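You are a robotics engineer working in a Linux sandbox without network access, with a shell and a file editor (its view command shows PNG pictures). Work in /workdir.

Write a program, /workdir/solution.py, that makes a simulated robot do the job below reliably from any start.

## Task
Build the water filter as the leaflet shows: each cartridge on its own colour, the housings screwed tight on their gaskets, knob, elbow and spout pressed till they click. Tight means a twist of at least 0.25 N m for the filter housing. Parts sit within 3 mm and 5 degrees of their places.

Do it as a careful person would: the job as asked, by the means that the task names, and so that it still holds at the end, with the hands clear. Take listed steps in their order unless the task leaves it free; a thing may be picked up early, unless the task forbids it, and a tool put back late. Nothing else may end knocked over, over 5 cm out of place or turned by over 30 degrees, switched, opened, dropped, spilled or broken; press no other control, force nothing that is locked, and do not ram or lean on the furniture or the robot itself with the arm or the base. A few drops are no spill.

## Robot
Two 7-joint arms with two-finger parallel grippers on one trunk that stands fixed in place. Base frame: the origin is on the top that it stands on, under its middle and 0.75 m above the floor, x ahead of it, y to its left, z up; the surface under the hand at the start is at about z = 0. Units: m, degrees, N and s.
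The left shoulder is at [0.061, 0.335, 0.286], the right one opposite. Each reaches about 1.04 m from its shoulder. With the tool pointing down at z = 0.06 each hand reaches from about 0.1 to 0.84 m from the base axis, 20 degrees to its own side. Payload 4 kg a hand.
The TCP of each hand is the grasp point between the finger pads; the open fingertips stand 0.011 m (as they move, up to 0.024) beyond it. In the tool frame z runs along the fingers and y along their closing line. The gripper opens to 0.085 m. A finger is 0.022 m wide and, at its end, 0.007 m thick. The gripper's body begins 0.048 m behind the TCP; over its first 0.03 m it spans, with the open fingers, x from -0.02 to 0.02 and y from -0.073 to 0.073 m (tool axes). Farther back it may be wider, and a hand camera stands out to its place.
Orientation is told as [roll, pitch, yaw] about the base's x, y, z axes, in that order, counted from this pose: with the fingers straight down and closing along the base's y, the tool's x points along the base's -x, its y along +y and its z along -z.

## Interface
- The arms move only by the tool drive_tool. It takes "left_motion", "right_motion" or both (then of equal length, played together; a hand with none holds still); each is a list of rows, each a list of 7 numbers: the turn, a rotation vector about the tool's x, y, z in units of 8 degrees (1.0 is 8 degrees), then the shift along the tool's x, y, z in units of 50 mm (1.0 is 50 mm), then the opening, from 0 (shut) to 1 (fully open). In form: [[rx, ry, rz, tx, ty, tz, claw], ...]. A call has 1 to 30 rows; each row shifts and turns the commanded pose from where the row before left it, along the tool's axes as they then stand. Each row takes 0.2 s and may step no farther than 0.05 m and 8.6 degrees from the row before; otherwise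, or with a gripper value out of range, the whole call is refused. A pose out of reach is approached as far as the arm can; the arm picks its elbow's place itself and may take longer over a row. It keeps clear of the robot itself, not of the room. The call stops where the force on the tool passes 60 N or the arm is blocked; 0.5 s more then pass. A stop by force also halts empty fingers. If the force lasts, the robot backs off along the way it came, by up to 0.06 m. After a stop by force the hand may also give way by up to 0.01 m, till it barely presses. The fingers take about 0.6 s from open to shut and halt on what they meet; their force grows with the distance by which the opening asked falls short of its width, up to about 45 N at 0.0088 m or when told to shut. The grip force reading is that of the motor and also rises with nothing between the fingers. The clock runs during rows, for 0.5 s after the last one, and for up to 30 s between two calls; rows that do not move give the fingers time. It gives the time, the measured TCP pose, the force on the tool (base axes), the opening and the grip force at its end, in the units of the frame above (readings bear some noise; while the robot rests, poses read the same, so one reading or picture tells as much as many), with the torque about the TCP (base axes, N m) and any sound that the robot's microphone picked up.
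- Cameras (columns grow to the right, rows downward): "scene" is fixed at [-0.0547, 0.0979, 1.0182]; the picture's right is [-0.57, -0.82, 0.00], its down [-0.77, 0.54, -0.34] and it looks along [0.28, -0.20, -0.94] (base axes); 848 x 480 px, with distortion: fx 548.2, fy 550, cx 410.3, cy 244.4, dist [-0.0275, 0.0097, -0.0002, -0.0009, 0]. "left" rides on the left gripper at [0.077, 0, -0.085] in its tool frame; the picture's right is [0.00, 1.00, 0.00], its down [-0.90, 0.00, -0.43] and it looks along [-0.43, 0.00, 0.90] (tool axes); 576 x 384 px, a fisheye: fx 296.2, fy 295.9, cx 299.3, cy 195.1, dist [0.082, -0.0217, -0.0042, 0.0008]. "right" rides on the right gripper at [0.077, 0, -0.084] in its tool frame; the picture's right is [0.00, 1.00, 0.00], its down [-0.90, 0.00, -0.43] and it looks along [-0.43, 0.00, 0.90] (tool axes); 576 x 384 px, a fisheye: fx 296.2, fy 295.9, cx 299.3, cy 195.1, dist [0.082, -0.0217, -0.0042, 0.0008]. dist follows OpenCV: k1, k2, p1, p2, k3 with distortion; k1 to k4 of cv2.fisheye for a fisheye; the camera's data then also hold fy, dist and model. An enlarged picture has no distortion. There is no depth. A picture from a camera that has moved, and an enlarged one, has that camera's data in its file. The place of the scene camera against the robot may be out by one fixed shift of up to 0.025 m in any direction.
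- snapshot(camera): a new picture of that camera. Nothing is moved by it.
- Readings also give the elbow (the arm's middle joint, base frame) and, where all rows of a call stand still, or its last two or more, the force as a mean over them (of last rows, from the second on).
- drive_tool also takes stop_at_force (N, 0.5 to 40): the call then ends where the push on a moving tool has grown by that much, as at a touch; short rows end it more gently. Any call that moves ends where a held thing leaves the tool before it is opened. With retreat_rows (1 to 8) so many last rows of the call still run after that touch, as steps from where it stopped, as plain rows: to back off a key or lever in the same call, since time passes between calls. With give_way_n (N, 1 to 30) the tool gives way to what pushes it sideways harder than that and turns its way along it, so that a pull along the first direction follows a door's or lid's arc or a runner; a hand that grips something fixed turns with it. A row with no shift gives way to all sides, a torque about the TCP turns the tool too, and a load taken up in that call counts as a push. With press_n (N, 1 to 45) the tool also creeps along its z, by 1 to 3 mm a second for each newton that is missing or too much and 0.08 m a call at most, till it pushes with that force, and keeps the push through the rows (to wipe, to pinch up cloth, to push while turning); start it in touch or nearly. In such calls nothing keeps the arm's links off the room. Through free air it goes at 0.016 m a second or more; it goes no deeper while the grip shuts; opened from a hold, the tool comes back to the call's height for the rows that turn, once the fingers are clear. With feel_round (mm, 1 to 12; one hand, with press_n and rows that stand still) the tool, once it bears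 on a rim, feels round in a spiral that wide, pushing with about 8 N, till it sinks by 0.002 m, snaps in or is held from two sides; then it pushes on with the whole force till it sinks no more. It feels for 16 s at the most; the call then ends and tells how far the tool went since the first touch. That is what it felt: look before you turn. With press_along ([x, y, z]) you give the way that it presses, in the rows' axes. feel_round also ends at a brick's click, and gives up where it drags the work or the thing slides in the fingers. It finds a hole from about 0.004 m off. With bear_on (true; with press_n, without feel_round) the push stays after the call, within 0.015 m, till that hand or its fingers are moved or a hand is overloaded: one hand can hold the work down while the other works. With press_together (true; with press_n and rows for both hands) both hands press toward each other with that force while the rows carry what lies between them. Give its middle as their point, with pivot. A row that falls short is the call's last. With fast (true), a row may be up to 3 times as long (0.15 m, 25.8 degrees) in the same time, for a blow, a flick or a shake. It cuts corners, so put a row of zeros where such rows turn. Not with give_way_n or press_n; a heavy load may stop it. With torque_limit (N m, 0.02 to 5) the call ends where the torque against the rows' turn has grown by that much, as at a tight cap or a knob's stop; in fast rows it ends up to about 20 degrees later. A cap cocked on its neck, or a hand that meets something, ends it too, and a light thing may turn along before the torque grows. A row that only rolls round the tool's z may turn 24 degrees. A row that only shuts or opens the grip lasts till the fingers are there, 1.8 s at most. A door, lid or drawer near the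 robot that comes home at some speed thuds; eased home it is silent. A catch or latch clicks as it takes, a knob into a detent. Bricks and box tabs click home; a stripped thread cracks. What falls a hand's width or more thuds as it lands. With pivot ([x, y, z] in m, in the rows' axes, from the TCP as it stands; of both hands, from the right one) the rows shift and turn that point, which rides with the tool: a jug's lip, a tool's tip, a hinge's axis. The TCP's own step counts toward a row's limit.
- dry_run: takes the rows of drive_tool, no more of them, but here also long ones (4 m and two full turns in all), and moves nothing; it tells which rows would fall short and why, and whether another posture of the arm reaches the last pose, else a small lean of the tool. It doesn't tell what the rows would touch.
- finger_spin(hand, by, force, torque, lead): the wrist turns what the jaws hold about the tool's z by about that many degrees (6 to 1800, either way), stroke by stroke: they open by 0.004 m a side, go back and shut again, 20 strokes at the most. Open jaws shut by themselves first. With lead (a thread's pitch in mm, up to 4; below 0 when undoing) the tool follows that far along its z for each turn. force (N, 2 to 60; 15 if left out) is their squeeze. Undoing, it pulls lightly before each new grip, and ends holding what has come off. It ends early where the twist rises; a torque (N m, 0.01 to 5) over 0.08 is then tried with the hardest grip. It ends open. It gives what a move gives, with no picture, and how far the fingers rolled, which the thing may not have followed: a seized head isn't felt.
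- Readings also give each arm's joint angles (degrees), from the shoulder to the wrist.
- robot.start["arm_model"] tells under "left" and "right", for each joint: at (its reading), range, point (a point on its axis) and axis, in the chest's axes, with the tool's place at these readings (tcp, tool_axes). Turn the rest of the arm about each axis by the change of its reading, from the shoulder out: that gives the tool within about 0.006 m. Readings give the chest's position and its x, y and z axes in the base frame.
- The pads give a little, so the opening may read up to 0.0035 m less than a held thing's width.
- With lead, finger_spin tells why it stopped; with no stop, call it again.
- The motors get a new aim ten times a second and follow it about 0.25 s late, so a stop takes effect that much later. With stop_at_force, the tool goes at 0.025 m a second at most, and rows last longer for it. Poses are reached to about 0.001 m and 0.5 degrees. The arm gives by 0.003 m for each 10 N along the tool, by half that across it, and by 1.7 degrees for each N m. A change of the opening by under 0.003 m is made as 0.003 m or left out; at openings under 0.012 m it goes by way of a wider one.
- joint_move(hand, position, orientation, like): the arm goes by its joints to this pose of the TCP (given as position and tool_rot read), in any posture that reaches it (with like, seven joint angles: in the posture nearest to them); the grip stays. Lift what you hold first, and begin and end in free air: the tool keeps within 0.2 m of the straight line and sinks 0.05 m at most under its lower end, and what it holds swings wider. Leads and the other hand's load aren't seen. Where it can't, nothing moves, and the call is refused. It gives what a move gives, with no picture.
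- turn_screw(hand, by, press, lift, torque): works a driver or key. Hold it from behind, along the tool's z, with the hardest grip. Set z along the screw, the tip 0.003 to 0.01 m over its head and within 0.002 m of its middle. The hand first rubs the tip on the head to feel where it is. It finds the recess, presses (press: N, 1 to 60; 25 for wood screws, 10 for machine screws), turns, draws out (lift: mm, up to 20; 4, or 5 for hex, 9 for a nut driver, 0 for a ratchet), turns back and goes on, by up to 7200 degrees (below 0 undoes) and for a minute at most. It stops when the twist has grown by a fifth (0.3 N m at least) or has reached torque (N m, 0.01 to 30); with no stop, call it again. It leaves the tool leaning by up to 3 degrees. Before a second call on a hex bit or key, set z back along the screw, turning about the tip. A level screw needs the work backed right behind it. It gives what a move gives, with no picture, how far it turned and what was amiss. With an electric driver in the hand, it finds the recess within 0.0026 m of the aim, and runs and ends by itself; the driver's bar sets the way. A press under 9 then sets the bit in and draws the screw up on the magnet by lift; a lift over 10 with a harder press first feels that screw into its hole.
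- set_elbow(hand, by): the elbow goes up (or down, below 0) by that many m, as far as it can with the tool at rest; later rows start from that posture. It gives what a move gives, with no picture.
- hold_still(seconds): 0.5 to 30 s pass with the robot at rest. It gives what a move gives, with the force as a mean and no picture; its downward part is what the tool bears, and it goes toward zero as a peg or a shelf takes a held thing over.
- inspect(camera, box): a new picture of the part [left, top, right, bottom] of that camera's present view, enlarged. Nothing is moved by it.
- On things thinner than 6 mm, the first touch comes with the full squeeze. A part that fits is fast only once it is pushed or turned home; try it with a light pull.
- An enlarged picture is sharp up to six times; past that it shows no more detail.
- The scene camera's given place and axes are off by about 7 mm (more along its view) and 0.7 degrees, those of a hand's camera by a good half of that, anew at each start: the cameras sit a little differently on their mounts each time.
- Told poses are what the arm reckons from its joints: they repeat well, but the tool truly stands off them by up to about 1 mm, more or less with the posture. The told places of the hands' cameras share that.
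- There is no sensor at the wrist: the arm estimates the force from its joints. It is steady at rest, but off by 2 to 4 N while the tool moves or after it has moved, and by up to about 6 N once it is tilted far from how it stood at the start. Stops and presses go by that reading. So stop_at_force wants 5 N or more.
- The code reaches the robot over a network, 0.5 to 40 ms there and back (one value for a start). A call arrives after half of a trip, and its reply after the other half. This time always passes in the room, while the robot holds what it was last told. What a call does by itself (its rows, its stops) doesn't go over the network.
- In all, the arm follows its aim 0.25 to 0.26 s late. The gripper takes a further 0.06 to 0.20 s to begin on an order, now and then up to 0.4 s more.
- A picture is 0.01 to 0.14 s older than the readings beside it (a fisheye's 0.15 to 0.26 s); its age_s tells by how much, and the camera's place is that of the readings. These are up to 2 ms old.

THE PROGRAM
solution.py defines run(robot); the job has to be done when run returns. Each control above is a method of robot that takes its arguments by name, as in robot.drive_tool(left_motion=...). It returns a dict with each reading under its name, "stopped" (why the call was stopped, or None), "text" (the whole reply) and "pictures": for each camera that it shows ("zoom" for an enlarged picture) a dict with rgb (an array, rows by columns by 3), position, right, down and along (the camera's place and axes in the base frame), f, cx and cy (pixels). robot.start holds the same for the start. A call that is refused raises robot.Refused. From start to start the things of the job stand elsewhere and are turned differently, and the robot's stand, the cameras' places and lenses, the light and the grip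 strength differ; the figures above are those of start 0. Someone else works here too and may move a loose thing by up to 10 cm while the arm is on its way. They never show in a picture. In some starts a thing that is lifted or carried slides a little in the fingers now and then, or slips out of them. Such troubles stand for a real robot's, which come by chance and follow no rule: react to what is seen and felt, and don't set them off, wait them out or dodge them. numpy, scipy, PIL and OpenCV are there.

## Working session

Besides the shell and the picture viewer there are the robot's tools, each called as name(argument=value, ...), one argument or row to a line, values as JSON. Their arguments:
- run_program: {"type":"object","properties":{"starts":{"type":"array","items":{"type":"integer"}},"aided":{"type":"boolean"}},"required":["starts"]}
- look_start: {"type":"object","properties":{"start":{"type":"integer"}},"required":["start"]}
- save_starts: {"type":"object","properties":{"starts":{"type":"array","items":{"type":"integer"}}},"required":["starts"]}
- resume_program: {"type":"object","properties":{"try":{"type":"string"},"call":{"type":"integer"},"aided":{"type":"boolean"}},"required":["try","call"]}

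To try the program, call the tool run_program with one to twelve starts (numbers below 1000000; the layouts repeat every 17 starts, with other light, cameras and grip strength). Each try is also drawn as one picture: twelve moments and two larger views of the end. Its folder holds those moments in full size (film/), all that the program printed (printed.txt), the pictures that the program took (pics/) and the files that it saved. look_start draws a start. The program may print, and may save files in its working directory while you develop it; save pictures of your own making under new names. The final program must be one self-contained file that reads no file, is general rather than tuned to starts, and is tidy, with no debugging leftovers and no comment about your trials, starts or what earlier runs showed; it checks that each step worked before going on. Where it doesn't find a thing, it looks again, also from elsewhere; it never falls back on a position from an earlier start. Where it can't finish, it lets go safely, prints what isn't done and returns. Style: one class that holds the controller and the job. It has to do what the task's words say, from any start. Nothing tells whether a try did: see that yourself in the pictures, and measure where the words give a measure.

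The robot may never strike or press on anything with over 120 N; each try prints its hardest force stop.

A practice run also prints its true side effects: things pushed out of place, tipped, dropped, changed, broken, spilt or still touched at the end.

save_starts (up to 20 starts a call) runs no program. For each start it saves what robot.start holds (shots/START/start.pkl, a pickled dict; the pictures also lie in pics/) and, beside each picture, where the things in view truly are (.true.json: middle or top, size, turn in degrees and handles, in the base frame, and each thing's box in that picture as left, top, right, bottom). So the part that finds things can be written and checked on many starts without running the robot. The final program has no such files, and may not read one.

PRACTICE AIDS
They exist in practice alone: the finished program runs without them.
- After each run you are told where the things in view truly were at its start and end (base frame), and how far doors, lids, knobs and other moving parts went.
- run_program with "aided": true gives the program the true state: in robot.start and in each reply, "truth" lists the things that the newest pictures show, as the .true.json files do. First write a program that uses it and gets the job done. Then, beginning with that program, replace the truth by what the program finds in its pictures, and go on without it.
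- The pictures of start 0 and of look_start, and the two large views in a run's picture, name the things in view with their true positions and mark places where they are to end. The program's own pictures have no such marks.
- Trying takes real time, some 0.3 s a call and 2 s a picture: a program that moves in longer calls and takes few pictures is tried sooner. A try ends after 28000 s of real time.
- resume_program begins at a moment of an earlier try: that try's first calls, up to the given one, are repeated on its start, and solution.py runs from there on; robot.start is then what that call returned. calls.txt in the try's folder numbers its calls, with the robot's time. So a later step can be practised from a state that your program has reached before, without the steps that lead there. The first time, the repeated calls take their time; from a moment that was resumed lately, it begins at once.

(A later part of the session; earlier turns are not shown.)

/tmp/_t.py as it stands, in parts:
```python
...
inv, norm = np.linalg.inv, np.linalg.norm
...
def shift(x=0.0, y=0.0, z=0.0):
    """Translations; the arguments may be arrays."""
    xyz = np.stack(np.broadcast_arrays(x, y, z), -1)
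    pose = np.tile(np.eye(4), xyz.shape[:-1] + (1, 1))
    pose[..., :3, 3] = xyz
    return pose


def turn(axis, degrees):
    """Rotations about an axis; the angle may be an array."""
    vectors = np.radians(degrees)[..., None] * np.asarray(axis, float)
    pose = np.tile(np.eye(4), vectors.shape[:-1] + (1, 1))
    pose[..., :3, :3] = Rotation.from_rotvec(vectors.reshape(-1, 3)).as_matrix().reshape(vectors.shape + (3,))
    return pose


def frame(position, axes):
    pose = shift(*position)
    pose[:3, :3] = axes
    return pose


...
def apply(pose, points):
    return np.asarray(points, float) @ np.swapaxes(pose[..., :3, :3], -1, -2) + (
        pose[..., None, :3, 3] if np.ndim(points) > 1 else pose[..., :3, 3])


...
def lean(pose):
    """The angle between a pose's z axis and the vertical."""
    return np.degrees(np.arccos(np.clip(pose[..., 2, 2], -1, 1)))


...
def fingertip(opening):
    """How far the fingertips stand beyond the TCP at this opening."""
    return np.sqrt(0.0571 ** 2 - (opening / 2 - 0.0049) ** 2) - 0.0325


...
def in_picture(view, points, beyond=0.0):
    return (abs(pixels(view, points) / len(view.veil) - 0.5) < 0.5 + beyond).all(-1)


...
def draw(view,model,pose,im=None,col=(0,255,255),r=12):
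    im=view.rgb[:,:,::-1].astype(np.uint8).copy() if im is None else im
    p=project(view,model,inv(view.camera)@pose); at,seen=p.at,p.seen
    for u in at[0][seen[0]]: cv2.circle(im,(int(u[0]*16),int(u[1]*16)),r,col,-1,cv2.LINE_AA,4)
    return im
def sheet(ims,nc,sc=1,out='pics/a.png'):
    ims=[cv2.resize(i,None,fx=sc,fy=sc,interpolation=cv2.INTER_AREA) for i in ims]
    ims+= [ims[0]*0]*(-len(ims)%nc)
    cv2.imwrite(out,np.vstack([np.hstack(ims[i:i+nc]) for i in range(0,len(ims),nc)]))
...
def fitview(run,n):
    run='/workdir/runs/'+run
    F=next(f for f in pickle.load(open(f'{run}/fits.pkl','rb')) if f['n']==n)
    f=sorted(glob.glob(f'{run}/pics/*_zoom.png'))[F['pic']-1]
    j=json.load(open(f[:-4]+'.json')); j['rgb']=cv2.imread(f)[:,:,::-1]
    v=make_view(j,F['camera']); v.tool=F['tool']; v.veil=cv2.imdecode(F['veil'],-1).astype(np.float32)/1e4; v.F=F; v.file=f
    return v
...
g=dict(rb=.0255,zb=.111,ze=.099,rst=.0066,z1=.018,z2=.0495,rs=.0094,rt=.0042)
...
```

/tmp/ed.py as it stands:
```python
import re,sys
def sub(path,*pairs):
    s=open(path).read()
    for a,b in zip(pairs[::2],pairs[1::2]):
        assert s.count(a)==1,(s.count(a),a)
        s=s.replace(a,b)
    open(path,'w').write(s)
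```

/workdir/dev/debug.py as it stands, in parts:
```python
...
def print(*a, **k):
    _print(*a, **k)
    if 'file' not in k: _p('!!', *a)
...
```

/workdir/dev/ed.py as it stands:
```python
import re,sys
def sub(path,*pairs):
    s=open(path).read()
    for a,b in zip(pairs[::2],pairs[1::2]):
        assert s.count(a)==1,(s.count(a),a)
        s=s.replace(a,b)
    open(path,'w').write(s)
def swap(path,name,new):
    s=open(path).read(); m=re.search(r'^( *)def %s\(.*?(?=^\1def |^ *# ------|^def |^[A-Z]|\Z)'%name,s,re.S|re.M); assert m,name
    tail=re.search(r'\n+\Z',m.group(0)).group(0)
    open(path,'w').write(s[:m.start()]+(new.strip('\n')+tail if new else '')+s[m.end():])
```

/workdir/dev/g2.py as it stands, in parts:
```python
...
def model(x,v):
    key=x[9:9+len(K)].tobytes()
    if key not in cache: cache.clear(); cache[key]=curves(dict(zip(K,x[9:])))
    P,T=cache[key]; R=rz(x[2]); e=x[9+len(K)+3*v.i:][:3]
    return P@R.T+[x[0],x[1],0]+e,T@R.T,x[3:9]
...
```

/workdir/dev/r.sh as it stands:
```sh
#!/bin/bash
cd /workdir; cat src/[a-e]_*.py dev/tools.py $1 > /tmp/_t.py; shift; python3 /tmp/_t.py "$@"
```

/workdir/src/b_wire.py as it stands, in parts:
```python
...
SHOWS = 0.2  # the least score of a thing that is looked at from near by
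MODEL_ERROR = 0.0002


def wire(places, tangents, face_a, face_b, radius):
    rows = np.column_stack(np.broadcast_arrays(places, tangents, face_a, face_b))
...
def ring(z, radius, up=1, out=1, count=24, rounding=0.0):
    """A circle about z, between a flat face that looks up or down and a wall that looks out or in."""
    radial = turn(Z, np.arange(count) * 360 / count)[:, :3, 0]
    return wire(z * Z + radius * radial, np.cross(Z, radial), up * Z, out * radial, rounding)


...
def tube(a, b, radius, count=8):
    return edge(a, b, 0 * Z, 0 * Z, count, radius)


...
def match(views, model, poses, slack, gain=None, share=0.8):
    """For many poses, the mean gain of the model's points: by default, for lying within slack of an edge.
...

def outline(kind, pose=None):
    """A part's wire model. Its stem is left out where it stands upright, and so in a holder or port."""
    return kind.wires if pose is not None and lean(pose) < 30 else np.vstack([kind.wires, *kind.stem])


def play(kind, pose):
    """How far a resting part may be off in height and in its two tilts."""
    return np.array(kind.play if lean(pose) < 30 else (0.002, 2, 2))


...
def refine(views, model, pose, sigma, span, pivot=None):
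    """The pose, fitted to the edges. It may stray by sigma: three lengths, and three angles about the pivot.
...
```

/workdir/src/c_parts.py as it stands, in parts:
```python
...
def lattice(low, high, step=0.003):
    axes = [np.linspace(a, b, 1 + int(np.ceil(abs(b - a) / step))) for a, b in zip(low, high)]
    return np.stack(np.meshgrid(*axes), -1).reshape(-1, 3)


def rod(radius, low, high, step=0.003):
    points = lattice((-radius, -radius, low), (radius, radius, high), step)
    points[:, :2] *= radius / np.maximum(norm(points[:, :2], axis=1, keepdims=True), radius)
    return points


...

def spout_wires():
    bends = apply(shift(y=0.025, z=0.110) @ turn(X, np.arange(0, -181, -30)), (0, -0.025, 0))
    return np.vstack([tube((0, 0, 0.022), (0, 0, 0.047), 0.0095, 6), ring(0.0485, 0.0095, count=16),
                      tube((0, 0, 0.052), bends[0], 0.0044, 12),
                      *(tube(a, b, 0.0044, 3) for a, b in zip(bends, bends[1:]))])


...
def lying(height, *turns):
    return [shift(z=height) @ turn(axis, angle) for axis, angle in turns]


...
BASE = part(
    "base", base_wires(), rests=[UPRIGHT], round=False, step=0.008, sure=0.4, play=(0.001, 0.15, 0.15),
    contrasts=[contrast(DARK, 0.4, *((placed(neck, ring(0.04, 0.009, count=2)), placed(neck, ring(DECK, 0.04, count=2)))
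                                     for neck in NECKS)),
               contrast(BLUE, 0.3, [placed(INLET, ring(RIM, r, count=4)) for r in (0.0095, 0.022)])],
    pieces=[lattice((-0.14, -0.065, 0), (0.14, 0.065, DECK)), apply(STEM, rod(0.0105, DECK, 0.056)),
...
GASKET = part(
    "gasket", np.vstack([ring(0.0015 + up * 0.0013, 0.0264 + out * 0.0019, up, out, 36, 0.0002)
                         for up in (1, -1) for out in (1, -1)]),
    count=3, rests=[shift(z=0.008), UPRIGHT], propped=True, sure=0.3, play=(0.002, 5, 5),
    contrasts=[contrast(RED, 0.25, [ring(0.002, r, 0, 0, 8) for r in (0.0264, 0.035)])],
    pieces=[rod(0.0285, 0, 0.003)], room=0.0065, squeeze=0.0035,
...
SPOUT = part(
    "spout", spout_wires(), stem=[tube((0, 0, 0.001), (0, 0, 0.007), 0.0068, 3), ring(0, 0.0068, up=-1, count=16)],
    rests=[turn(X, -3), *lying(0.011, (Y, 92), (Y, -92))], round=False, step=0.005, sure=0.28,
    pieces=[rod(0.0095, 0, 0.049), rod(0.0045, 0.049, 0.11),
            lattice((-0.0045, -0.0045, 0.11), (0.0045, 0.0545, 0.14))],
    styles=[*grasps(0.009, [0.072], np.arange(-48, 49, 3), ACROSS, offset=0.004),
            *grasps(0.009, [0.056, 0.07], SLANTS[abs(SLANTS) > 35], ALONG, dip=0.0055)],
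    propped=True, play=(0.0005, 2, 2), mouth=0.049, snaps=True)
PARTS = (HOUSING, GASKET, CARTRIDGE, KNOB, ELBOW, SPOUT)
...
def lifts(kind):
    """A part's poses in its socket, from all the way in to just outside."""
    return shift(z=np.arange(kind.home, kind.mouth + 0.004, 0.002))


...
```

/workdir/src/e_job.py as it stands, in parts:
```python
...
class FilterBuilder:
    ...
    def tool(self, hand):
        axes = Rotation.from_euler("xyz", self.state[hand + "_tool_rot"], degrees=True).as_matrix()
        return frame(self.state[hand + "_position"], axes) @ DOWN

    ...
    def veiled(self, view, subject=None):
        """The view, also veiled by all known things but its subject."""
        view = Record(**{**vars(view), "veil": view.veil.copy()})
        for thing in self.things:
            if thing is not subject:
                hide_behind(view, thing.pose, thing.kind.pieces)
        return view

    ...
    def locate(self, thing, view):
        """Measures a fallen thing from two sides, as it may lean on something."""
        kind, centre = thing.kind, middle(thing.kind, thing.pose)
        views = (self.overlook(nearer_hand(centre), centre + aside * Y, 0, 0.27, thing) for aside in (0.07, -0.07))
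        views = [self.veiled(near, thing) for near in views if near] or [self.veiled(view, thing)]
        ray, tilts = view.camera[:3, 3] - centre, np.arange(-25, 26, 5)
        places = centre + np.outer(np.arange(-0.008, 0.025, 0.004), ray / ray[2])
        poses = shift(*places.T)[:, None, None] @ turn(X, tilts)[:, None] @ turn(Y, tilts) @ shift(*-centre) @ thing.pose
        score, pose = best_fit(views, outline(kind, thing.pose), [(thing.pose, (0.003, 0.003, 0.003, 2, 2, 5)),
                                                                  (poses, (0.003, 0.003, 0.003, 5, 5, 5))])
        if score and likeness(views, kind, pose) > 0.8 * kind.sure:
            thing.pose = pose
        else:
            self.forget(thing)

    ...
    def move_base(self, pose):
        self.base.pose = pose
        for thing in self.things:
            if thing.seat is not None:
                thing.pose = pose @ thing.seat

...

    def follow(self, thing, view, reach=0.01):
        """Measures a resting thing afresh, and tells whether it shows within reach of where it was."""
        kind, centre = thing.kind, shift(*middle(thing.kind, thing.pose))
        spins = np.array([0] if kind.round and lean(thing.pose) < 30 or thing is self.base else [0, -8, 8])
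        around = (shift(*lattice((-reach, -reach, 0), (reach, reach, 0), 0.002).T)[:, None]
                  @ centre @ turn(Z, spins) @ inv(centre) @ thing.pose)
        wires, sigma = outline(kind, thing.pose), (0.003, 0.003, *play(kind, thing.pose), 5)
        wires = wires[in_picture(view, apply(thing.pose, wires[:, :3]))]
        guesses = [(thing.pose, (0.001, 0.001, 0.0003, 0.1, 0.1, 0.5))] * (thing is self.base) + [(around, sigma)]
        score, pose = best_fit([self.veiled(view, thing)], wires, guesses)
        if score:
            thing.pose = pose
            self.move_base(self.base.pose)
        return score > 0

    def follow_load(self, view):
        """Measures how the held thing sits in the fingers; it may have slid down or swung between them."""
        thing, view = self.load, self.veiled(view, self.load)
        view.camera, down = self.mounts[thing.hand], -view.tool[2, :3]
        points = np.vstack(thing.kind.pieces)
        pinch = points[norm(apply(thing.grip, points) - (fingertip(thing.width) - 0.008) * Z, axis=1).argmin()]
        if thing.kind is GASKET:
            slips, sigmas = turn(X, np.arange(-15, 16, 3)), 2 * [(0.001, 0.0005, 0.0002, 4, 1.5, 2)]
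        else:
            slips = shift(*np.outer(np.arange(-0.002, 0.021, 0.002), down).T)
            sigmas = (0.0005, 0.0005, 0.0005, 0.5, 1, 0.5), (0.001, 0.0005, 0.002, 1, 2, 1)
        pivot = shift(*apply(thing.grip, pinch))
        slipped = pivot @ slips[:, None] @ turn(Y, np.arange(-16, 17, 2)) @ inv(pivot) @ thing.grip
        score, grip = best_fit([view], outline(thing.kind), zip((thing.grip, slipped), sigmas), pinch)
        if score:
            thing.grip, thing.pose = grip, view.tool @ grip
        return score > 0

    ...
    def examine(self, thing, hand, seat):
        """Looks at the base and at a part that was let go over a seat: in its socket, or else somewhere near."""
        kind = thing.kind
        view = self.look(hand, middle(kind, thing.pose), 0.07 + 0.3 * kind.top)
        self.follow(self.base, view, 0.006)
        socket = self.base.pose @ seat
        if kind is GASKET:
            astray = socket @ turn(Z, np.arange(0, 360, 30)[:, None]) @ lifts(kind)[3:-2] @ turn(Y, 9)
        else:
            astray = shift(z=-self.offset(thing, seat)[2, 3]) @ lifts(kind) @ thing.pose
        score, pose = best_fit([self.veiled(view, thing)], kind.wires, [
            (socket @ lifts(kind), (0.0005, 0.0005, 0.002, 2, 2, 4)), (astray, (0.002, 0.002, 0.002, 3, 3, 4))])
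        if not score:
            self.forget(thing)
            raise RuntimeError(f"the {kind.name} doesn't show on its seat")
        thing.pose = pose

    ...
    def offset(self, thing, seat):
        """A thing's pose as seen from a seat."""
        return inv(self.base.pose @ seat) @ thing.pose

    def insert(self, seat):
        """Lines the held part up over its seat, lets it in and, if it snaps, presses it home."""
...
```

```bash
cd /workdir; cat > /tmp/e1.py <<'E'
import sys; sys.path.insert(0,'/workdir/dev')
from ed import *
B='/workdir/src/b_wire.py'; C='/workdir/src/c_parts.py'; E='/workdir/src/e_job.py'
sub(B,'''MODEL_ERROR = 0.0002
''','''MODEL_ERROR = 0.0002
FINE = np.array([0.003, 0.003, 0.003, 5, 5, 5])  # how far a fit to the nearest edges can carry a pose
RANDOM = np.random.default_rng(0)
''')
swap(B,'best_fit','''
def scatter(poses, spread, pivot, count=4000):
    """Poses strewn at random round the given ones: shifted, and turned about the pivot, by up to spread."""
    poses, steps = RANDOM.choice(poses, count), RANDOM.uniform(-1, 1, (count, 6)) * spread
    centres = apply(poses, pivot)
    return shift(*(centres + steps[:, :3]).T) @ turn(steps[:, 3:], 1) @ shift(*-centres.T) @ poses


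def best_fit(views, model, guesses, pivot=None):
    """The score and pose of the best fit. A guess is some poses and how far off they may be; earlier ones go first."""
    best, need = (0, None), SHOWS
    for poses, spread in guesses if len(model) > 8 else ():
        poses, wide = poses.reshape(-1, 4, 4), spread * (spread > FINE)
        for part, slack in ((1, 0.003), (0.3, 0.002), (0.1, 0.0012)) if wide.any() else [(0, 0.002)]:
            if part:
                poses = np.vstack([poses, scatter(poses, part * wide, model[:, :3].mean(0) if pivot is None else pivot)])
            poses = poses[np.argsort(-match(views, model, poses, slack, share=0.3))[:40]]
        pose = refine(views, model, poses[0], np.minimum(spread, FINE), 0.002, pivot)
        score = match(views, model, pose, 0.001, share=0.3)[0]
        if score > need:
            best = score, pose
        need = max(best[0], SHOWS) + 0.08
    return best
''')
sub(B,'''def outline(kind''','''def edged(model):
    """A test that edges run along this model."""
    return lambda views, poses: match(views, model, poses, 0.004) / 0.45


def outline(kind''')
swap(C,'spout_wires','''
def gooseneck_wires():
    bends = apply(shift(y=0.025, z=0.1105) @ turn(X, np.arange(0, -181, -30)), (0, -0.025, 0))
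    return np.vstack([tube(a, b, 0.004, 3) for a, b in zip(bends, [*bends[1:], (0, 0.05, 0.099)])])


def spout_wires():
    return np.vstack([ring(0.0183, 0.0093, up=-1, count=16), tube((0, 0, 0.02), (0, 0, 0.048), 0.0093, 6),
                      ring(0.05, 0.0093, count=16), tube((0, 0, 0.052), (0, 0, 0.1105), 0.004, 12), gooseneck_wires()])
''')
sub(C,'''    "spout", spout_wires(), stem=[tube((0, 0, 0.001), (0, 0, 0.007), 0.0068, 3), ring(0, 0.0068, up=-1, count=16)],
    rests=[turn(X, -3), *lying(0.011, (Y, 92), (Y, -92))], round=False, step=0.005, sure=0.28,
    pieces=[rod(0.0095, 0, 0.049), rod(0.0045, 0.049, 0.11),
            lattice((-0.0045, -0.0045, 0.11), (0.0045, 0.0545, 0.14))],
''','''    "spout", spout_wires(), stem=[tube((0, 0, 0.002), (0, 0, 0.014), 0.0063, 5), ring(0, 0.0063, up=-1, count=16)],
    rests=[turn(X, -3), *(shift(z=0.0107) @ turn(Y, 92.7 * side) @ turn(Z, 3 * side) for side in (1, -1))],
    round=False, step=0.005, sure=0.28, contrasts=[edged(gooseneck_wires()[::2])],
    pieces=[rod(0.0095, 0, 0.05), rod(0.0045, 0.05, 0.11), lattice((-0.0045, -0.0045, 0.1), (0.0045, 0.0545, 0.14))],
''','play=(0.0005, 2, 2), mouth=0.049','play=(0.0005, 0.3, 0.3), mouth=0.049')
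swap(E,'follow','''
    def follow(self, thing, view, reach=0.01):
        """Measures a resting thing afresh, and tells whether it shows within reach of where it was."""
        kind, wires = thing.kind, outline(thing.kind, thing.pose)
        spin = 5 if kind.round and lean(thing.pose) < 30 or thing is self.base else 12
        guesses = [(thing.pose, (0.001, 0.001, 0.0003, 0.1, 0.1, 0.5))] * (thing is self.base) + [
            (thing.pose, (reach, reach, *play(kind, thing.pose), spin))]
        wires = wires[in_picture(view, apply(thing.pose, wires[:, :3]))]
        score, pose = best_fit([self.veiled(view, thing)], wires, guesses)
        if score:
            thing.pose = pose
            self.move_base(self.base.pose)
        return score > 0
''')
swap(E,'follow_load','''
    def follow_load(self, view):
        """Measures how the held thing sits in the fingers; it may have slid or swung between them."""
        thing, view = self.load, self.veiled(view, self.load)
        view.camera, points = self.mounts[thing.hand], np.vstack(thing.kind.pieces)
        pinch = points[norm(apply(thing.grip, points) - (fingertip(thing.width) - 0.008) * Z, axis=1).argmin()]
        sunk = shift(*np.outer(np.arange(-0.002, 0.021, 0.002), -view.tool[2, :3]).T) @ thing.grip
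        if thing.kind is GASKET:
            guesses = [(thing.grip, (0.001, 0.0005, 0.0002, 4, 1.5, 2)), (thing.grip, (0.01, 0.0005, 0.0002, 18, 18, 2))]
        else:
            guesses = [(thing.grip, (0.0005, 0.0005, 0.0005, 0.5, 1, 0.5)), (sunk, (0.001, 0.0005, 0.002, 1, 18, 1)),
                       (sunk, (0.008, 0.0005, 0.002, 1, 18, 1))]
        score, grip = best_fit([view], outline(thing.kind), guesses, pinch)
        if score:
            thing.grip, thing.pose = grip, view.tool @ grip
        return score > 0
''')
sub(E,'''        self.follow(self.base, view, 0.006)
        socket = self.base.pose @ seat
        if kind is GASKET:
            astray = socket @ turn(Z, np.arange(0, 360, 30)[:, None]) @ lifts(kind)[3:-2] @ turn(Y, 9)
        else:
            astray = shift(z=-self.offset(thing, seat)[2, 3]) @ lifts(kind) @ thing.pose
        score, pose = best_fit([self.veiled(view, thing)], kind.wires, [
            (socket @ lifts(kind), (0.0005, 0.0005, 0.002, 2, 2, 4)), (astray, (0.002, 0.002, 0.002, 3, 3, 4))])
''','''        self.follow(self.base, view, 0.012)
        homes = self.base.pose @ seat @ lifts(kind)
        if kind is GASKET:
            astray = homes[3:], (0.005, 0.005, 0.002, 26, 26, 4)
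        else:
            astray = shift(z=-self.offset(thing, seat)[2, 3]) @ lifts(kind) @ thing.pose, (0.002, 0.002, 0.002, 3, 3, 4)
        score, pose = best_fit([self.veiled(view, thing)], kind.wires, [(homes, (0.0005, 0.0005, 0.002, 2, 2, 4)), astray])
''')
E
python3 /tmp/e1.py; grep -n "lying\|tilt\|roll" /tmp/*.py | grep -i spout | head; ls /tmp/*.py | head -50
```

```text
/tmp/_t.py
/tmp/a.py
/tmp/all.py
/tmp/b.py
/tmp/dbg.py
/tmp/e.py
/tmp/e1.py
/tmp/ed.py
/tmp/g.py
/tmp/k.py
/tmp/l.py
/tmp/p2.py
/tmp/p3.py
/tmp/rt.py
/tmp/rt2.py
/tmp/s.py
/tmp/t5.py
```

```bash
cd /workdir; python3 - <<'E'
import sys; sys.path.insert(0,'/workdir/dev')
from ed import *
sub('/workdir/src/c_parts.py','shift(z=0.0107) @ turn(Y, 92.7 * side) @ turn(Z, 3 * side)','shift(z=0.011) @ turn(Y, 92.4 * side) @ turn(Z, -3.3 * side)')
E
cat > /tmp/a.py <<'E'
import time
for r in SPOUT.rests: print(apply(r,[(0,0,0),(0,0,.05),(0,.025,.1355),(0,.05,.099)]))
# replay all recorded fits with the new search, starting from priors
KN={k.name:k for k in PARTS}; KN['base']=BASE
def ps(p): return '(%.1f %.1f %.1f|%.1f %.1f %.1f)' % (*p[:3, 3] * 1e3, *Rotation.from_matrix(p[:3, :3]).as_rotvec(degrees=True))
ims=[]
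for run,n in [('023_start34',31),('023_start34',32),('023_start38',41),('023_start38',43)]:
    v=fitview(run,n); F=v.F; g=F['prior']; t=time.time()
    pts=np.vstack(GASKET.pieces); pinch=pts[norm(apply(g,pts)-(fingertip(.0065)-.008)*Z,axis=1).argmin()]
    for k in range(3):
        s,p=best_fit([v],outline(GASKET),[(g,(0.001, 0.0005, 0.0002, 4, 1.5, 2)),(g,(0.01, 0.0005, 0.0002, 18, 18, 2))],pinch)
        print(run,n,F['score'],s,s and ps(frame(apply(p,pinch)-apply(g,pinch),p[:3,:3]@g[:3,:3].T)),time.time()-t)
    ims.append(draw(v,GASKET.wires,p if s else g))
for run,n in [('023_start34',38),('023_start34',42),('023_start34',43)]:
    v=fitview(run,n); F=v.F; g=F['prior']; t=time.time(); print(F['name'])
    homes=frame((*g[:2,3],0),g[:3,:3])@lifts(GASKET)
    for k in range(3):
        s,p=best_fit([v],outline(GASKET),[(homes, (0.0005, 0.0005, 0.002, 2, 2, 4)),(homes[3:], (0.005, 0.005, 0.002, 26, 26, 4))])
        print(run,n,F['score'],s,s and ps(inv(homes[0])@p),s and lean(p),time.time()-t)
    ims.append(draw(v,GASKET.wires,p if s else g))
sheet(ims,4,.6)
E
dev/r.sh /tmp/a.py
```

```text
[[0.     0.     0.    ]
 [0.     0.0026 0.0499]
 [0.     0.0321 0.134 ]
 [0.     0.0551 0.0962]]
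[[0.     0.     0.011 ]
 [0.05   0.     0.0089]
 [0.1353 0.025  0.0039]
 [0.0988 0.0499 0.004 ]]
[[ 0.      0.      0.011 ]
 [-0.05    0.      0.0089]
 [-0.1353  0.025   0.0039]
 [-0.0988  0.0499  0.004 ]]
023_start34 31 0 0.5405339827904334 (-5.5 -0.3 -0.0|-3.5 -9.5 -0.4) 0.8450953960418701
023_start34 31 0 0.5448017487159142 (-5.5 -0.3 -0.0|-3.5 -9.7 -0.4) 1.4812395572662354
023_start34 31 0 0.5298621837909405 (-5.5 -0.3 -0.0|-3.5 -9.7 -0.3) 2.1248667240142822
023_start34 32 0.21339286001105057 0.5305653352003831 (-5.5 -0.2 -0.0|-3.5 -9.3 -0.3) 0.7707657814025879
023_start34 32 0.21339286001105057 0.5221662521362305 (-5.5 -0.3 -0.0|-3.5 -9.2 -0.3) 1.3982329368591309
023_start34 32 0.21339286001105057 0.5334050838763897 (-5.5 -0.3 -0.0|-3.6 -9.9 -0.4) 2.0149407386779785
023_start38 41 0 0.5279380134914232 (-10.8 -0.5 -0.0|-9.6 -17.6 0.4) 0.7884433269500732
023_start38 41 0 0.5278084796407948 (-10.8 -0.4 -0.0|-9.6 -17.5 0.3) 1.3934154510498047
023_start38 41 0 0.537117916604747 (-10.6 -0.4 -0.0|-9.5 -17.5 -0.2) 1.9940733909606934
023_start38 43 0.22284431457519532 0.6171020345484957 (-10.3 -0.8 0.0|-9.8 -20.2 -0.4) 0.81150221824646
023_start38 43 0.22284431457519532 0.6171564142754737 (-10.3 -0.8 0.0|-9.7 -20.1 -0.4) 1.4410104751586914
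023_start38 43 0.22284431457519532 0.6237103482510181 (-10.5 -0.8 0.0|-9.7 -20.0 -0.2) 2.047635316848755
gasket
023_start34 38 0 0.6483554133662471 (-0.1 3.1 11.7|-23.6 0.7 -0.4) 23.784407899008137 0.7868080139160156
023_start34 38 0 0.6556655742503978 (-0.1 3.5 10.6|-23.5 0.7 -0.2) 23.707335193961995 1.402564287185669
023_start34 38 0 0.6484877268473307 (-0.1 3.1 11.7|-23.6 0.5 -1.4) 23.78500064419039 2.008514642715454
base
023_start34 42 0 0.6208453708224826 (-0.3 3.4 10.6|-23.4 0.8 0.2) 23.565047264559748 0.7465603351593018
023_start34 42 0 0.6300013615534856 (-0.2 3.4 10.6|-23.5 0.7 -0.5) 23.63643222169523 1.3515913486480713
023_start34 42 0 0.6168891213156961 (-0.2 3.4 10.6|-23.4 1.0 1.2) 23.589684383784807 1.9826626777648926
gasket
023_start34 43 0.6270395619000575 0.6051579601359818 (-0.1 0.8 11.5|-23.3 0.6 0.1) 23.83372858594291 0.875887393951416
023_start34 43 0.6270395619000575 0.6050876470712515 (-0.1 1.2 10.4|-23.3 0.7 0.5) 23.75051497439998 1.527435064315796
023_start34 43 0.6270395619000575 0.6026112898340765 (-0.1 0.8 11.5|-23.3 0.7 0.5) 23.80662592746349 2.1601035594940186
```

```bash
cd /workdir; grep -n "!!" runs/023_start{34,35,38,41,42,46}/log.txt | cut -c1-200 | awk -F'!!' '{c[$1~/start/?substr($1,1,16):"" $2]++; print}' | head -70
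```

```text
runs/023_start34/log.txt:196: 300.2 !! gasket: the gasket doesn't show in the hand
runs/023_start34/log.txt:218: 317.6 !! gasket: the gasket doesn't show on its seat
runs/023_start34/log.txt:261: 439.4 !! gasket: the gasket doesn't show on its seat
runs/023_start34/log.txt:298: 559.3 !! gasket: the right hand met something
runs/023_start34/log.txt:307: 576.2 !! gasket: the gasket isn't where it was
runs/023_start34/log.txt:619:1179.0 !! housing: the left hand falls short
runs/023_start34/log.txt:711:1403.8 !! spout: the spout doesn't show in the hand
runs/023_start34/log.txt:721:1410.4 !! spout: the right hand falls short
runs/023_start34/log.txt:741:1435.0 !! spout: the spout isn't where it was
runs/023_start34/log.txt:756:1488.8 !! spout: there is no way to bring it to its seat
runs/023_start34/log.txt:759:1497.9 !! spout: there is no way to bring it to its seat
runs/023_start34/log.txt:762:1506.7 !! spout: there is no way to bring it to its seat
runs/023_start34/log.txt:765:1515.5 !! spout: there is no way to bring it to its seat
runs/023_start34/log.txt:768:1523.9 !! spout: there is no way to bring it to its seat
runs/023_start34/log.txt:771:1532.1 !! spout: there is no way to bring it to its seat
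runs/023_start34/log.txt:774:1540.3 !! spout: there is no way to bring it to its seat
runs/023_start34/log.txt:775:1540.3 !! Stopped, as the spout couldn't be fitted. Not done: spout
runs/023_start35/log.txt:548: 948.0 !! housing: it found no way there; nothing moved
runs/023_start35/log.txt:550: 948.0 !! housing: it found no way there; nothing moved
runs/023_start35/log.txt:632:1162.7 !! housing: the housing doesn't show on its seat
runs/023_start35/log.txt:676:1249.7 !! spout: the spout can't be put there as it is held
runs/023_start35/log.txt:678:1249.7 !! spout: the spout can't be put there as it is held
runs/023_start35/log.txt:724:1315.0 !! spout: the spout doesn't go in
runs/023_start35/log.txt:742:1344.9 !! spout: the spout doesn't go in
runs/023_start35/log.txt:759:1362.7 !! spout: the spout isn't where it was
runs/023_start35/log.txt:811:1689.7 !! spout: the spout isn't where it was
runs/023_start35/log.txt:869:2009.1 !! spout: the base has moved
runs/023_start35/log.txt:878:2022.4 !! spout: the base has moved
runs/023_start35/log.txt:920:2098.4 !! spout: the base has moved
runs/023_start35/log.txt:929:2110.9 !! spout: the base has moved
runs/023_start35/log.txt:930:2110.9 !! Stopped, as the spout couldn't be fitted. Not done: spout
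runs/023_start38/log.txt:214: 329.7 !! gasket: stopped (left hand): the held thing left the tool; the commanded pose is now the measured one
runs/023_start38/log.txt:219: 332.4 !! gasket: the gasket doesn't show in the hand
runs/023_start38/log.txt:238: 351.7 !! gasket: the gasket isn't where it was
runs/023_start38/log.txt:273: 423.3 !! gasket: the gasket doesn't show in the hand
runs/023_start38/log.txt:279: 427.0 !! gasket: the gasket doesn't show in the hand
runs/023_start38/log.txt:290: 441.5 !! gasket: it slipped out of the fingers
runs/023_start38/log.txt:449: 646.7 !! housing: the housing isn't where it was
runs/023_start38/log.txt:725:1346.7 !! spout: the right hand met something
runs/023_start38/log.txt:731:1350.3 !! spout: the spout doesn't show in the hand
runs/023_start38/log.txt:752:1384.0 !! spout: the spout isn't where it was
runs/023_start38/log.txt:823:1541.4 !! spout: the base has moved
runs/023_start38/log.txt:832:1558.8 !! spout: the base has moved
runs/023_start38/log.txt:877:1640.7 !! spout: the base has moved
runs/023_start38/log.txt:886:1658.1 !! spout: the base has moved
runs/023_start38/log.txt:954:1779.8 !! spout: the base has moved
runs/023_start38/log.txt:955:1779.8 !! Stopped, as the spout couldn't be fitted. Not done: spout
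runs/023_start41/log.txt:512: 971.0 !! housing: the housing isn't where it was
runs/023_start41/log.txt:645:1277.3 !! spout: the spout doesn't show in the hand
runs/023_start41/log.txt:664:1308.2 !! spout: the spout doesn't show on its seat
runs/023_start41/log.txt:757:1781.0 !! spout: there is no free way for the left hand
runs/023_start41/log.txt:765:1817.6 !! spout: it found no way there; nothing moved
runs/023_start41/log.txt:773:1836.4 !! spout: it found no way there; nothing moved
runs/023_start41/log.txt:781:1856.1 !! spout: it found no way there; nothing moved
runs/023_start41/log.txt:789:1874.1 !! spout: it found no way there; nothing moved
runs/023_start41/log.txt:797:1891.6 !! spout: it found no way there; nothing moved
runs/023_start41/log.txt:805:1909.3 !! spout: it found no way there; nothing moved
runs/023_start41/log.txt:813:1928.9 !! spout: it found no way there; nothing moved
runs/023_start41/log.txt:814:1928.9 !! Stopped, as the spout couldn't be fitted. Not done: spout
runs/023_start42/log.txt:530: 987.2 !! housing: there is no free way for the right hand
runs/023_start42/log.txt:532: 987.2 !! housing: the housing can't be put there as it is held
runs/023_start42/log.txt:537: 995.1 !! housing: the right hand falls short
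runs/023_start42/log.txt:542: 998.0 !! housing: the right hand falls short
runs/023_start42/log.txt:547:1000.9 !! housing: the right hand falls short
runs/023_start42/log.txt:552:1003.8 !! housing: the right hand falls short
runs/023_start42/log.txt:598:1075.6 !! housing: the right hand falls short
runs/023_start42/log.txt:600:1075.6 !! housing: the housing can't be put there as it is held
runs/023_start42/log.txt:605:1078.9 !! housing: the right hand falls short
runs/023_start42/log.txt:610:1082.2 !! housing: the right hand falls short
runs/023_start42/log.txt:611:1082.2 !! Stopped, as the housing couldn't be fitted. Not done: housing, spout
```

```bash
cd /workdir; sed -n 515,611p runs/023_start42/log.txt | cut -c1-190; sed -n 606,622p runs/023_start34/log.txt | cut -c1-190
```

```text
 962.8   plan housing right cost 10.9 tilt 29 w 0.055 [ 0.0099 -0.4249  0.0323] lean 90 via (440.0 -620.0 28.0|-69.3 69.3 69.3)
 971.7       . j l 0 [459.8, 421.0, 419.5] F [0.3, 0.2, 2.0] T 0.01 w 0.0852 q [3, 4] 
 974.3       . j r 0 [0.4, -442.3, 120.5] F [-1.7, -2.7, 2.3] T -0.07 w 0.0852 q [3, 1] 
 975.3       . d r 1 [0.6, -442.4, 99.1] F [-1.0, -0.4, 1.6] T 0.03 w 0.0852 q [3, 2] 
 976.8       . d r 3 [0.6, -442.4, 98.9] F [-0.9, -0.2, 1.6] T 0.03 w 0.0692 q [3, 2] 
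 977.9    follow housing #92 0.30 True d (5.1 -0.9 -3.3|-0.4 0.2 2.2)
 978.9       . d r 1 [6.0, -444.4, 96.5] F [-2.1, -0.4, 1.1] T -0.09 w 0.0692 q [2, 1] 
 978.9       . settled (0.1 0.0 -0.6|-0.0 -0.2 -0.0)
 981.9       . d r 12 [6.4, -445.0, 39.3] F [-0.4, 0.8, 1.7] T -0.05 w 0.0692 q [2, 2] 8 
 982.9    follow housing #93 0.27 True d (0.9 2.1 -0.1|0.1 -0.0 0.8)
 983.9       . d r 1 [7.2, -442.3, 39.4] F [-0.4, 0.8, 1.8] T -0.03 w 0.0692 q [2, 2] 
 983.9       . settled (0.2 0.1 -0.1|0.0 -0.1 -0.2)
 985.5       . d r 3 [7.1, -442.3, 39.4] F [-0.3, 0.9, 1.9] T -0.02 w 0.0548 q [2, 2] 
 987.2       . d r 6 [7.3, -441.3, 69.3] F [0.5, 0.0, 0.4] T -0.06 w 0.0548 q [3, 2] 20 
 987.2   set_down
 987.2 !! housing: there is no free way for the right hand
 987.2   insert
 987.2 !! housing: the housing can't be put there as it is held
 987.2   set_down
 993.6       . d r 15 [6.5, -440.5, 423.9] F [0.7, -2.2, 0.0] T -0.01 w 0.0548 q [2, 1] 
 994.4       . d r 1 [6.6, -440.4, 423.9] F [0.9, -2.3, 0.3] T 0.01 w 0.0548 q [2, 1] 
 995.1       . d r 1 [6.6, -440.3, 424.8] F [1.2, -2.1, 0.2] T 0.15 w 0.0548 q [-5, 2] 
 995.1 !! housing: the right hand falls short
 995.1   set_down
 996.5       . d r 1 [6.6, -440.4, 424.7] F [1.1, -2.2, 0.0] T 0.15 w 0.0548 q [-5, 2] 
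 997.3       . d r 1 [6.7, -440.3, 424.8] F [1.1, -2.0, 0.0] T 0.1 w 0.0548 q [-10, 3] 
 998.0       . d r 1 [5.8, -440.6, 425.7] F [1.1, -1.4, 0.3] T 0.04 w 0.0548 q [-10, 2] 
 998.0 !! housing: the right hand falls short
 998.0   set_down
 999.4       . d r 1 [5.8, -440.6, 425.7] F [1.4, -1.6, 0.4] T 0.06 w 0.0548 q [-16, 3] 
1000.2       . d r 1 [5.8, -440.6, 425.7] F [1.4, -1.8, 0.3] T 0.06 w 0.0548 q [-16, 3] 
1000.9       . d r 1 [6.2, -441.0, 425.9] F [1.8, -1.4, 0.7] T 0.09 w 0.0548 q [-16, 4] 
1000.9 !! housing: the right hand falls short
1000.9   set_down
1002.4       . d r 1 [5.4, -441.6, 426.8] F [2.0, -1.1, 0.2] T 0.03 w 0.0548 q [-21, 5] 
1003.1       . d r 1 [5.4, -441.5, 426.7] F [1.9, -1.1, 0.0] T 0.03 w 0.0548 q [-21, 5] 
1003.8       . d r 1 [5.6, -441.5, 427.5] F [2.1, -0.5, 0.9] T 0.11 w 0.0548 q [-21, 5] 
1003.8 !! housing: the right hand falls short
1003.8   set_down
1005.2       . d r 1 [5.6, -441.5, 427.4] F [2.0, -0.4, 1.0] T 0.09 w 0.0548 q [-21, 5] 
1006.0       . d r 1 [5.6, -441.5, 427.4] F [2.1, -0.6, 0.8] T 0.11 w 0.0548 q [-21, 5] 
1006.7       . d r 1 [5.7, -441.6, 428.3] F [2.1, -0.5, 0.7] T 0.15 w 0.0548 q [-21, 5] 
1007.6       . d r 1 [5.7, -441.5, 428.2] F [2.1, -0.4, 0.7] T 0.13 w 0.0548 q [-21, 5] 
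1008.4       . d r 1 [5.7, -441.5, 428.2] F [2.1, -0.6, 0.7] T 0.15 w 0.0548 q [-21, 5] 
1009.1       . d r 1 [4.8, -441.9, 429.2] F [2.2, -0.1, 0.6] T 0.15 w 0.0548 q [-21, 5] 
1009.9       . d r 1 [4.8, -441.9, 429.2] F [2.0, -0.2, 0.7] T 0.15 w 0.0548 q [-21, 5] 
1010.6       . d r 1 [4.8, -441.9, 428.9] F [1.9, -0.2, 0.7] T 0.11 w 0.0548 q [-20, 6] 
1011.4       . d r 1 [4.8, -441.8, 429.0] F [1.9, -0.2, 0.7] T 0.12 w 0.0548 q [-20, 6] 
1013.9       . j r 0 [7.7, -442.5, 420.7] F [0.3, 0.9, 0.7] T -0.08 w 0.0548 q [3, 0] 
1018.2       . d r 15 [8.2, -441.5, 68.8] F [0.6, 0.3, 0.2] T 0.05 w 0.0548 q [4, 4] 
1019.2    load #94 0.27 True d (0.1 0.2 0.4|0.1 -0.0 0.2)
1020.2       . d r 1 [7.7, -441.9, 65.0] F [0.8, -0.5, -0.7] T 0.02 w 0.0548 q [4, 4] 
1021.0       . d r 1 [7.4, -443.3, 65.0] F [0.8, 0.2, 0.1] T 0.07 w 0.0548 q [4, 4] 
1021.7       . d r 1 [6.8, -442.6, 64.9] F [0.9, -0.3, 0.2] T 0.07 w 0.0548 q [4, 4] 
1021.7       . settled (0.2 0.4 -0.3|-0.2 0.4 -0.1)
1023.1       . d r 4 [8.3, -441.8, 45.1] F [-0.8, -0.4, 1.0] T 0.02 w 0.0548 q [4, 4] 8 
1025.5       . d r 8 [6.6, -443.0, 39.3] F [-0.5, -0.5, 2.5] T -0.03 w 0.0548 q [4, 5] 6 row 8 (right hand): touch
1026.9       . d r 3 [6.6, -443.0, 39.3] F [-0.7, -0.4, 2.3] T -0.04 w 0.0692 q [4, 5] 
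1029.0       . d r 4 [7.2, -442.6, 120.7] F [0.0, -0.9, 1.5] T -0.01 w 0.0692 q [6, 3] 
1033.9       . j r 0 [289.2, -396.5, 342.8] F [-1.0, -0.8, 1.7] T -0.02 w 0.0692 q [1, 0] 
1035.2       . d r 3 [289.2, -396.6, 342.8] F [-1.0, -0.6, 1.8] T -0.04 w 0.0852 q [1, 0] 
1039.0       . j r 0 [233.9, -570.9, 342.3] F [-1.3, 0.9, 1.6] T 0.02 w 0.0852 q [2, 0] 
1043.2       . j r 0 [0.1, -631.1, 380.2] F [-1.0, -0.2, 0.3] T -0.18 w 0.0852 q [11, 1] 
1046.0       . j l 0 [268.0, 178.6, 348.3] F [-0.8, 0.3, 1.5] T 0.07 w 0.0852 q [-1, 1] 
1047.0    bare spots [[0.44, -0.57, 0.0], [0.23, -0.52, 0.0], [0.49, 0.19, 0.0], [0.42, 0.28, 0.0]]
1047.0   plan housing right cost 11.1 tilt 37 w 0.055 [ 0.0154 -0.4243  0.0285] lean 90 via (194.6 -555.4 28.0|-35.2 84.9 35.2)
1054.7       . j l 0 [459.8, 420.8, 419.5] F [-2.4, 0.5, 0.2] T -0.05 w 0.0852 q [1, 4] 
1057.4       . j r 0 [22.6, -409.9, 100.2] F [-0.7, -0.5, 1.0] T -0.06 w 0.0852 q [3, 2] 
1058.8       . d r 3 [22.6, -410.0, 100.1] F [-1.0, -0.2, 0.9] T -0.1 w 0.0692 q [3, 2] 
1059.8    follow housing #95 0.31 True d (-5.1 0.6 -1.4|-0.3 0.1 0.1)
1060.8       . d r 1 [16.4, -408.4, 93.8] F [-0.8, -1.4, 1.3] T 0.13 w 0.0692 q [3, 3] 
1061.5       . d r 1 [17.9, -408.7, 93.8] F [-1.1, -1.6, 1.7] T -0.04 w 0.0692 q [3, 3] 
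1061.5       . settled (-0.2 -0.5 0.2|-0.1 0.0 0.0)
1064.5       . d r 12 [17.9, -409.2, 37.0] F [0.5, -0.7, -0.2] T 0.09 w 0.0692 q [3, 4] 8 
1065.5    follow housing #96 0.33 True d (0.7 -0.5 1.0|0.6 -0.3 -0.1)
1066.5       . d r 1 [17.8, -409.2, 37.1] F [0.4, -0.4, 0.2] T 0.09 w 0.0692 q [3, 4] 
1066.5       . settled (0.1 0.2 0.2|0.4 0.3 0.2)
1068.0       . d r 3 [17.8, -409.3, 37.1] F [0.5, -0.7, -0.2] T 0.06 w 0.056 q [3, 4] 
1069.8       . d r 6 [17.7, -409.2, 67.0] F [0.5, -0.1, 0.2] T -0.04 w 0.056 q [2, 2] 20 
1069.8   set_down
1073.8       . d r 15 [16.8, -408.4, 404.7] F [2.3, -1.0, -0.3] T 0.24 w 0.056 q [-5, 2] 
1074.8       . d r 2 [16.7, -408.5, 404.5] F [2.7, -1.0, -0.1] T 0.28 w 0.056 q [-16, 3] 
1075.6       . d r 2 [16.7, -408.4, 405.2] F [2.5, -0.8, 0.0] T 0.22 w 0.056 q [-16, 3] 
1075.6 !! housing: the right hand falls short
1075.6   insert
1075.6 !! housing: the housing can't be put there as it is held
1075.6   set_down
1077.5       . d r 1 [16.7, -408.4, 405.2] F [2.4, -1.0, -0.2] T 0.21 w 0.056 q [-16, 3] 
1078.2       . d r 1 [16.7, -408.4, 405.2] F [2.4, -0.7, -0.1] T 0.21 w 0.056 q [-16, 3] 
1078.9       . d r 1 [16.7, -408.4, 405.2] F [2.3, -0.7, 0.0] T 0.21 w 0.056 q [-16, 3] 
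1078.9 !! housing: the right hand falls short
1078.9   set_down
1080.7       . d r 1 [16.7, -408.4, 405.2] F [2.3, -0.7, -0.3] T 0.2 w 0.056 q [-16, 3] 
1081.4       . d r 1 [16.7, -408.4, 405.2] F [2.4, -0.9, -0.3] T 0.21 w 0.056 q [-16, 3] 
1082.2       . d r 1 [16.7, -408.4, 405.2] F [2.3, -0.9, -0.1] T 0.2 w 0.056 q [-16, 3] 
1082.2 !! housing: the right hand falls short
1082.2 !! Stopped, as the housing couldn't be fitted. Not done: housing, spout
1165.8       . j l 0 [455.1, 109.3, 201.7] F [0.6, 0.3, 0.3] T 0.13 w 0.0692 q [-1, -28] 
1168.5       . j l 0 [257.5, -416.6, 199.2] F [0.3, 1.2, 0.4] T -0.06 w 0.0692 q [0, -56] 
1169.8       . d l 4 [256.9, -416.2, 103.6] F [0.7, 0.7, 1.3] T -0.08 w 0.0692 q [2, -60] 
1170.8    follow housing #103 0.56 True d (-0.5 -0.8 -0.0|-0.0 -0.1 -0.1)
1171.8       . d l 1 [256.5, -417.4, 104.6] F [0.5, -0.1, 0.3] T -0.09 w 0.0692 q [2, -60] 
1172.5       . d l 1 [256.1, -417.3, 102.3] F [-0.4, 1.0, 0.0] T 0.02 w 0.0692 q [2, -60] 
1173.2       . d l 1 [257.6, -416.8, 103.7] F [-1.1, -0.7, -0.1] T 0.08 w 0.0692 q [2, -60] 
1173.2       . settled (0.7 -0.8 0.1|0.2 -0.1 -0.5)
1175.7       . d l 13 [256.5, -416.6, 59.8] F [0.8, -0.7, -0.7] T 0.1 w 0.0692 q [3, -61] 8 
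1176.7    follow housing #104 0.47 True d (-0.0 -0.0 -0.2|0.1 0.1 0.0)
1177.6       . d l 1 [256.6, -416.7, 60.1] F [0.7, -0.6, -0.8] T 0.1 w 0.0692 q [3, -61] 
1178.3       . d l 1 [256.6, -416.7, 60.1] F [0.8, -0.6, -0.7] T 0.09 w 0.0692 q [3, -61] 
1179.0       . d l 1 [256.6, -416.7, 60.1] F [0.8, -0.6, -0.8] T 0.1 w 0.0692 q [3, -61] 
1179.0 !! housing: the left hand falls short
1179.0   plan housing left cost 7.5 tilt 38 w 0.055 [ 0.2881 -0.4396  0.0311] lean 89 
1181.4       . d l 6 [255.6, -416.4, 200.0] F [0.2, 1.1, -0.1] T 0.05 w 0.0692 q [0, -56] 
1183.1       . j l 0 [289.5, -437.1, 200.6] F [0.3, 0.3, 0.3] T 0.05 w 0.0692 q [1, -64] 
```

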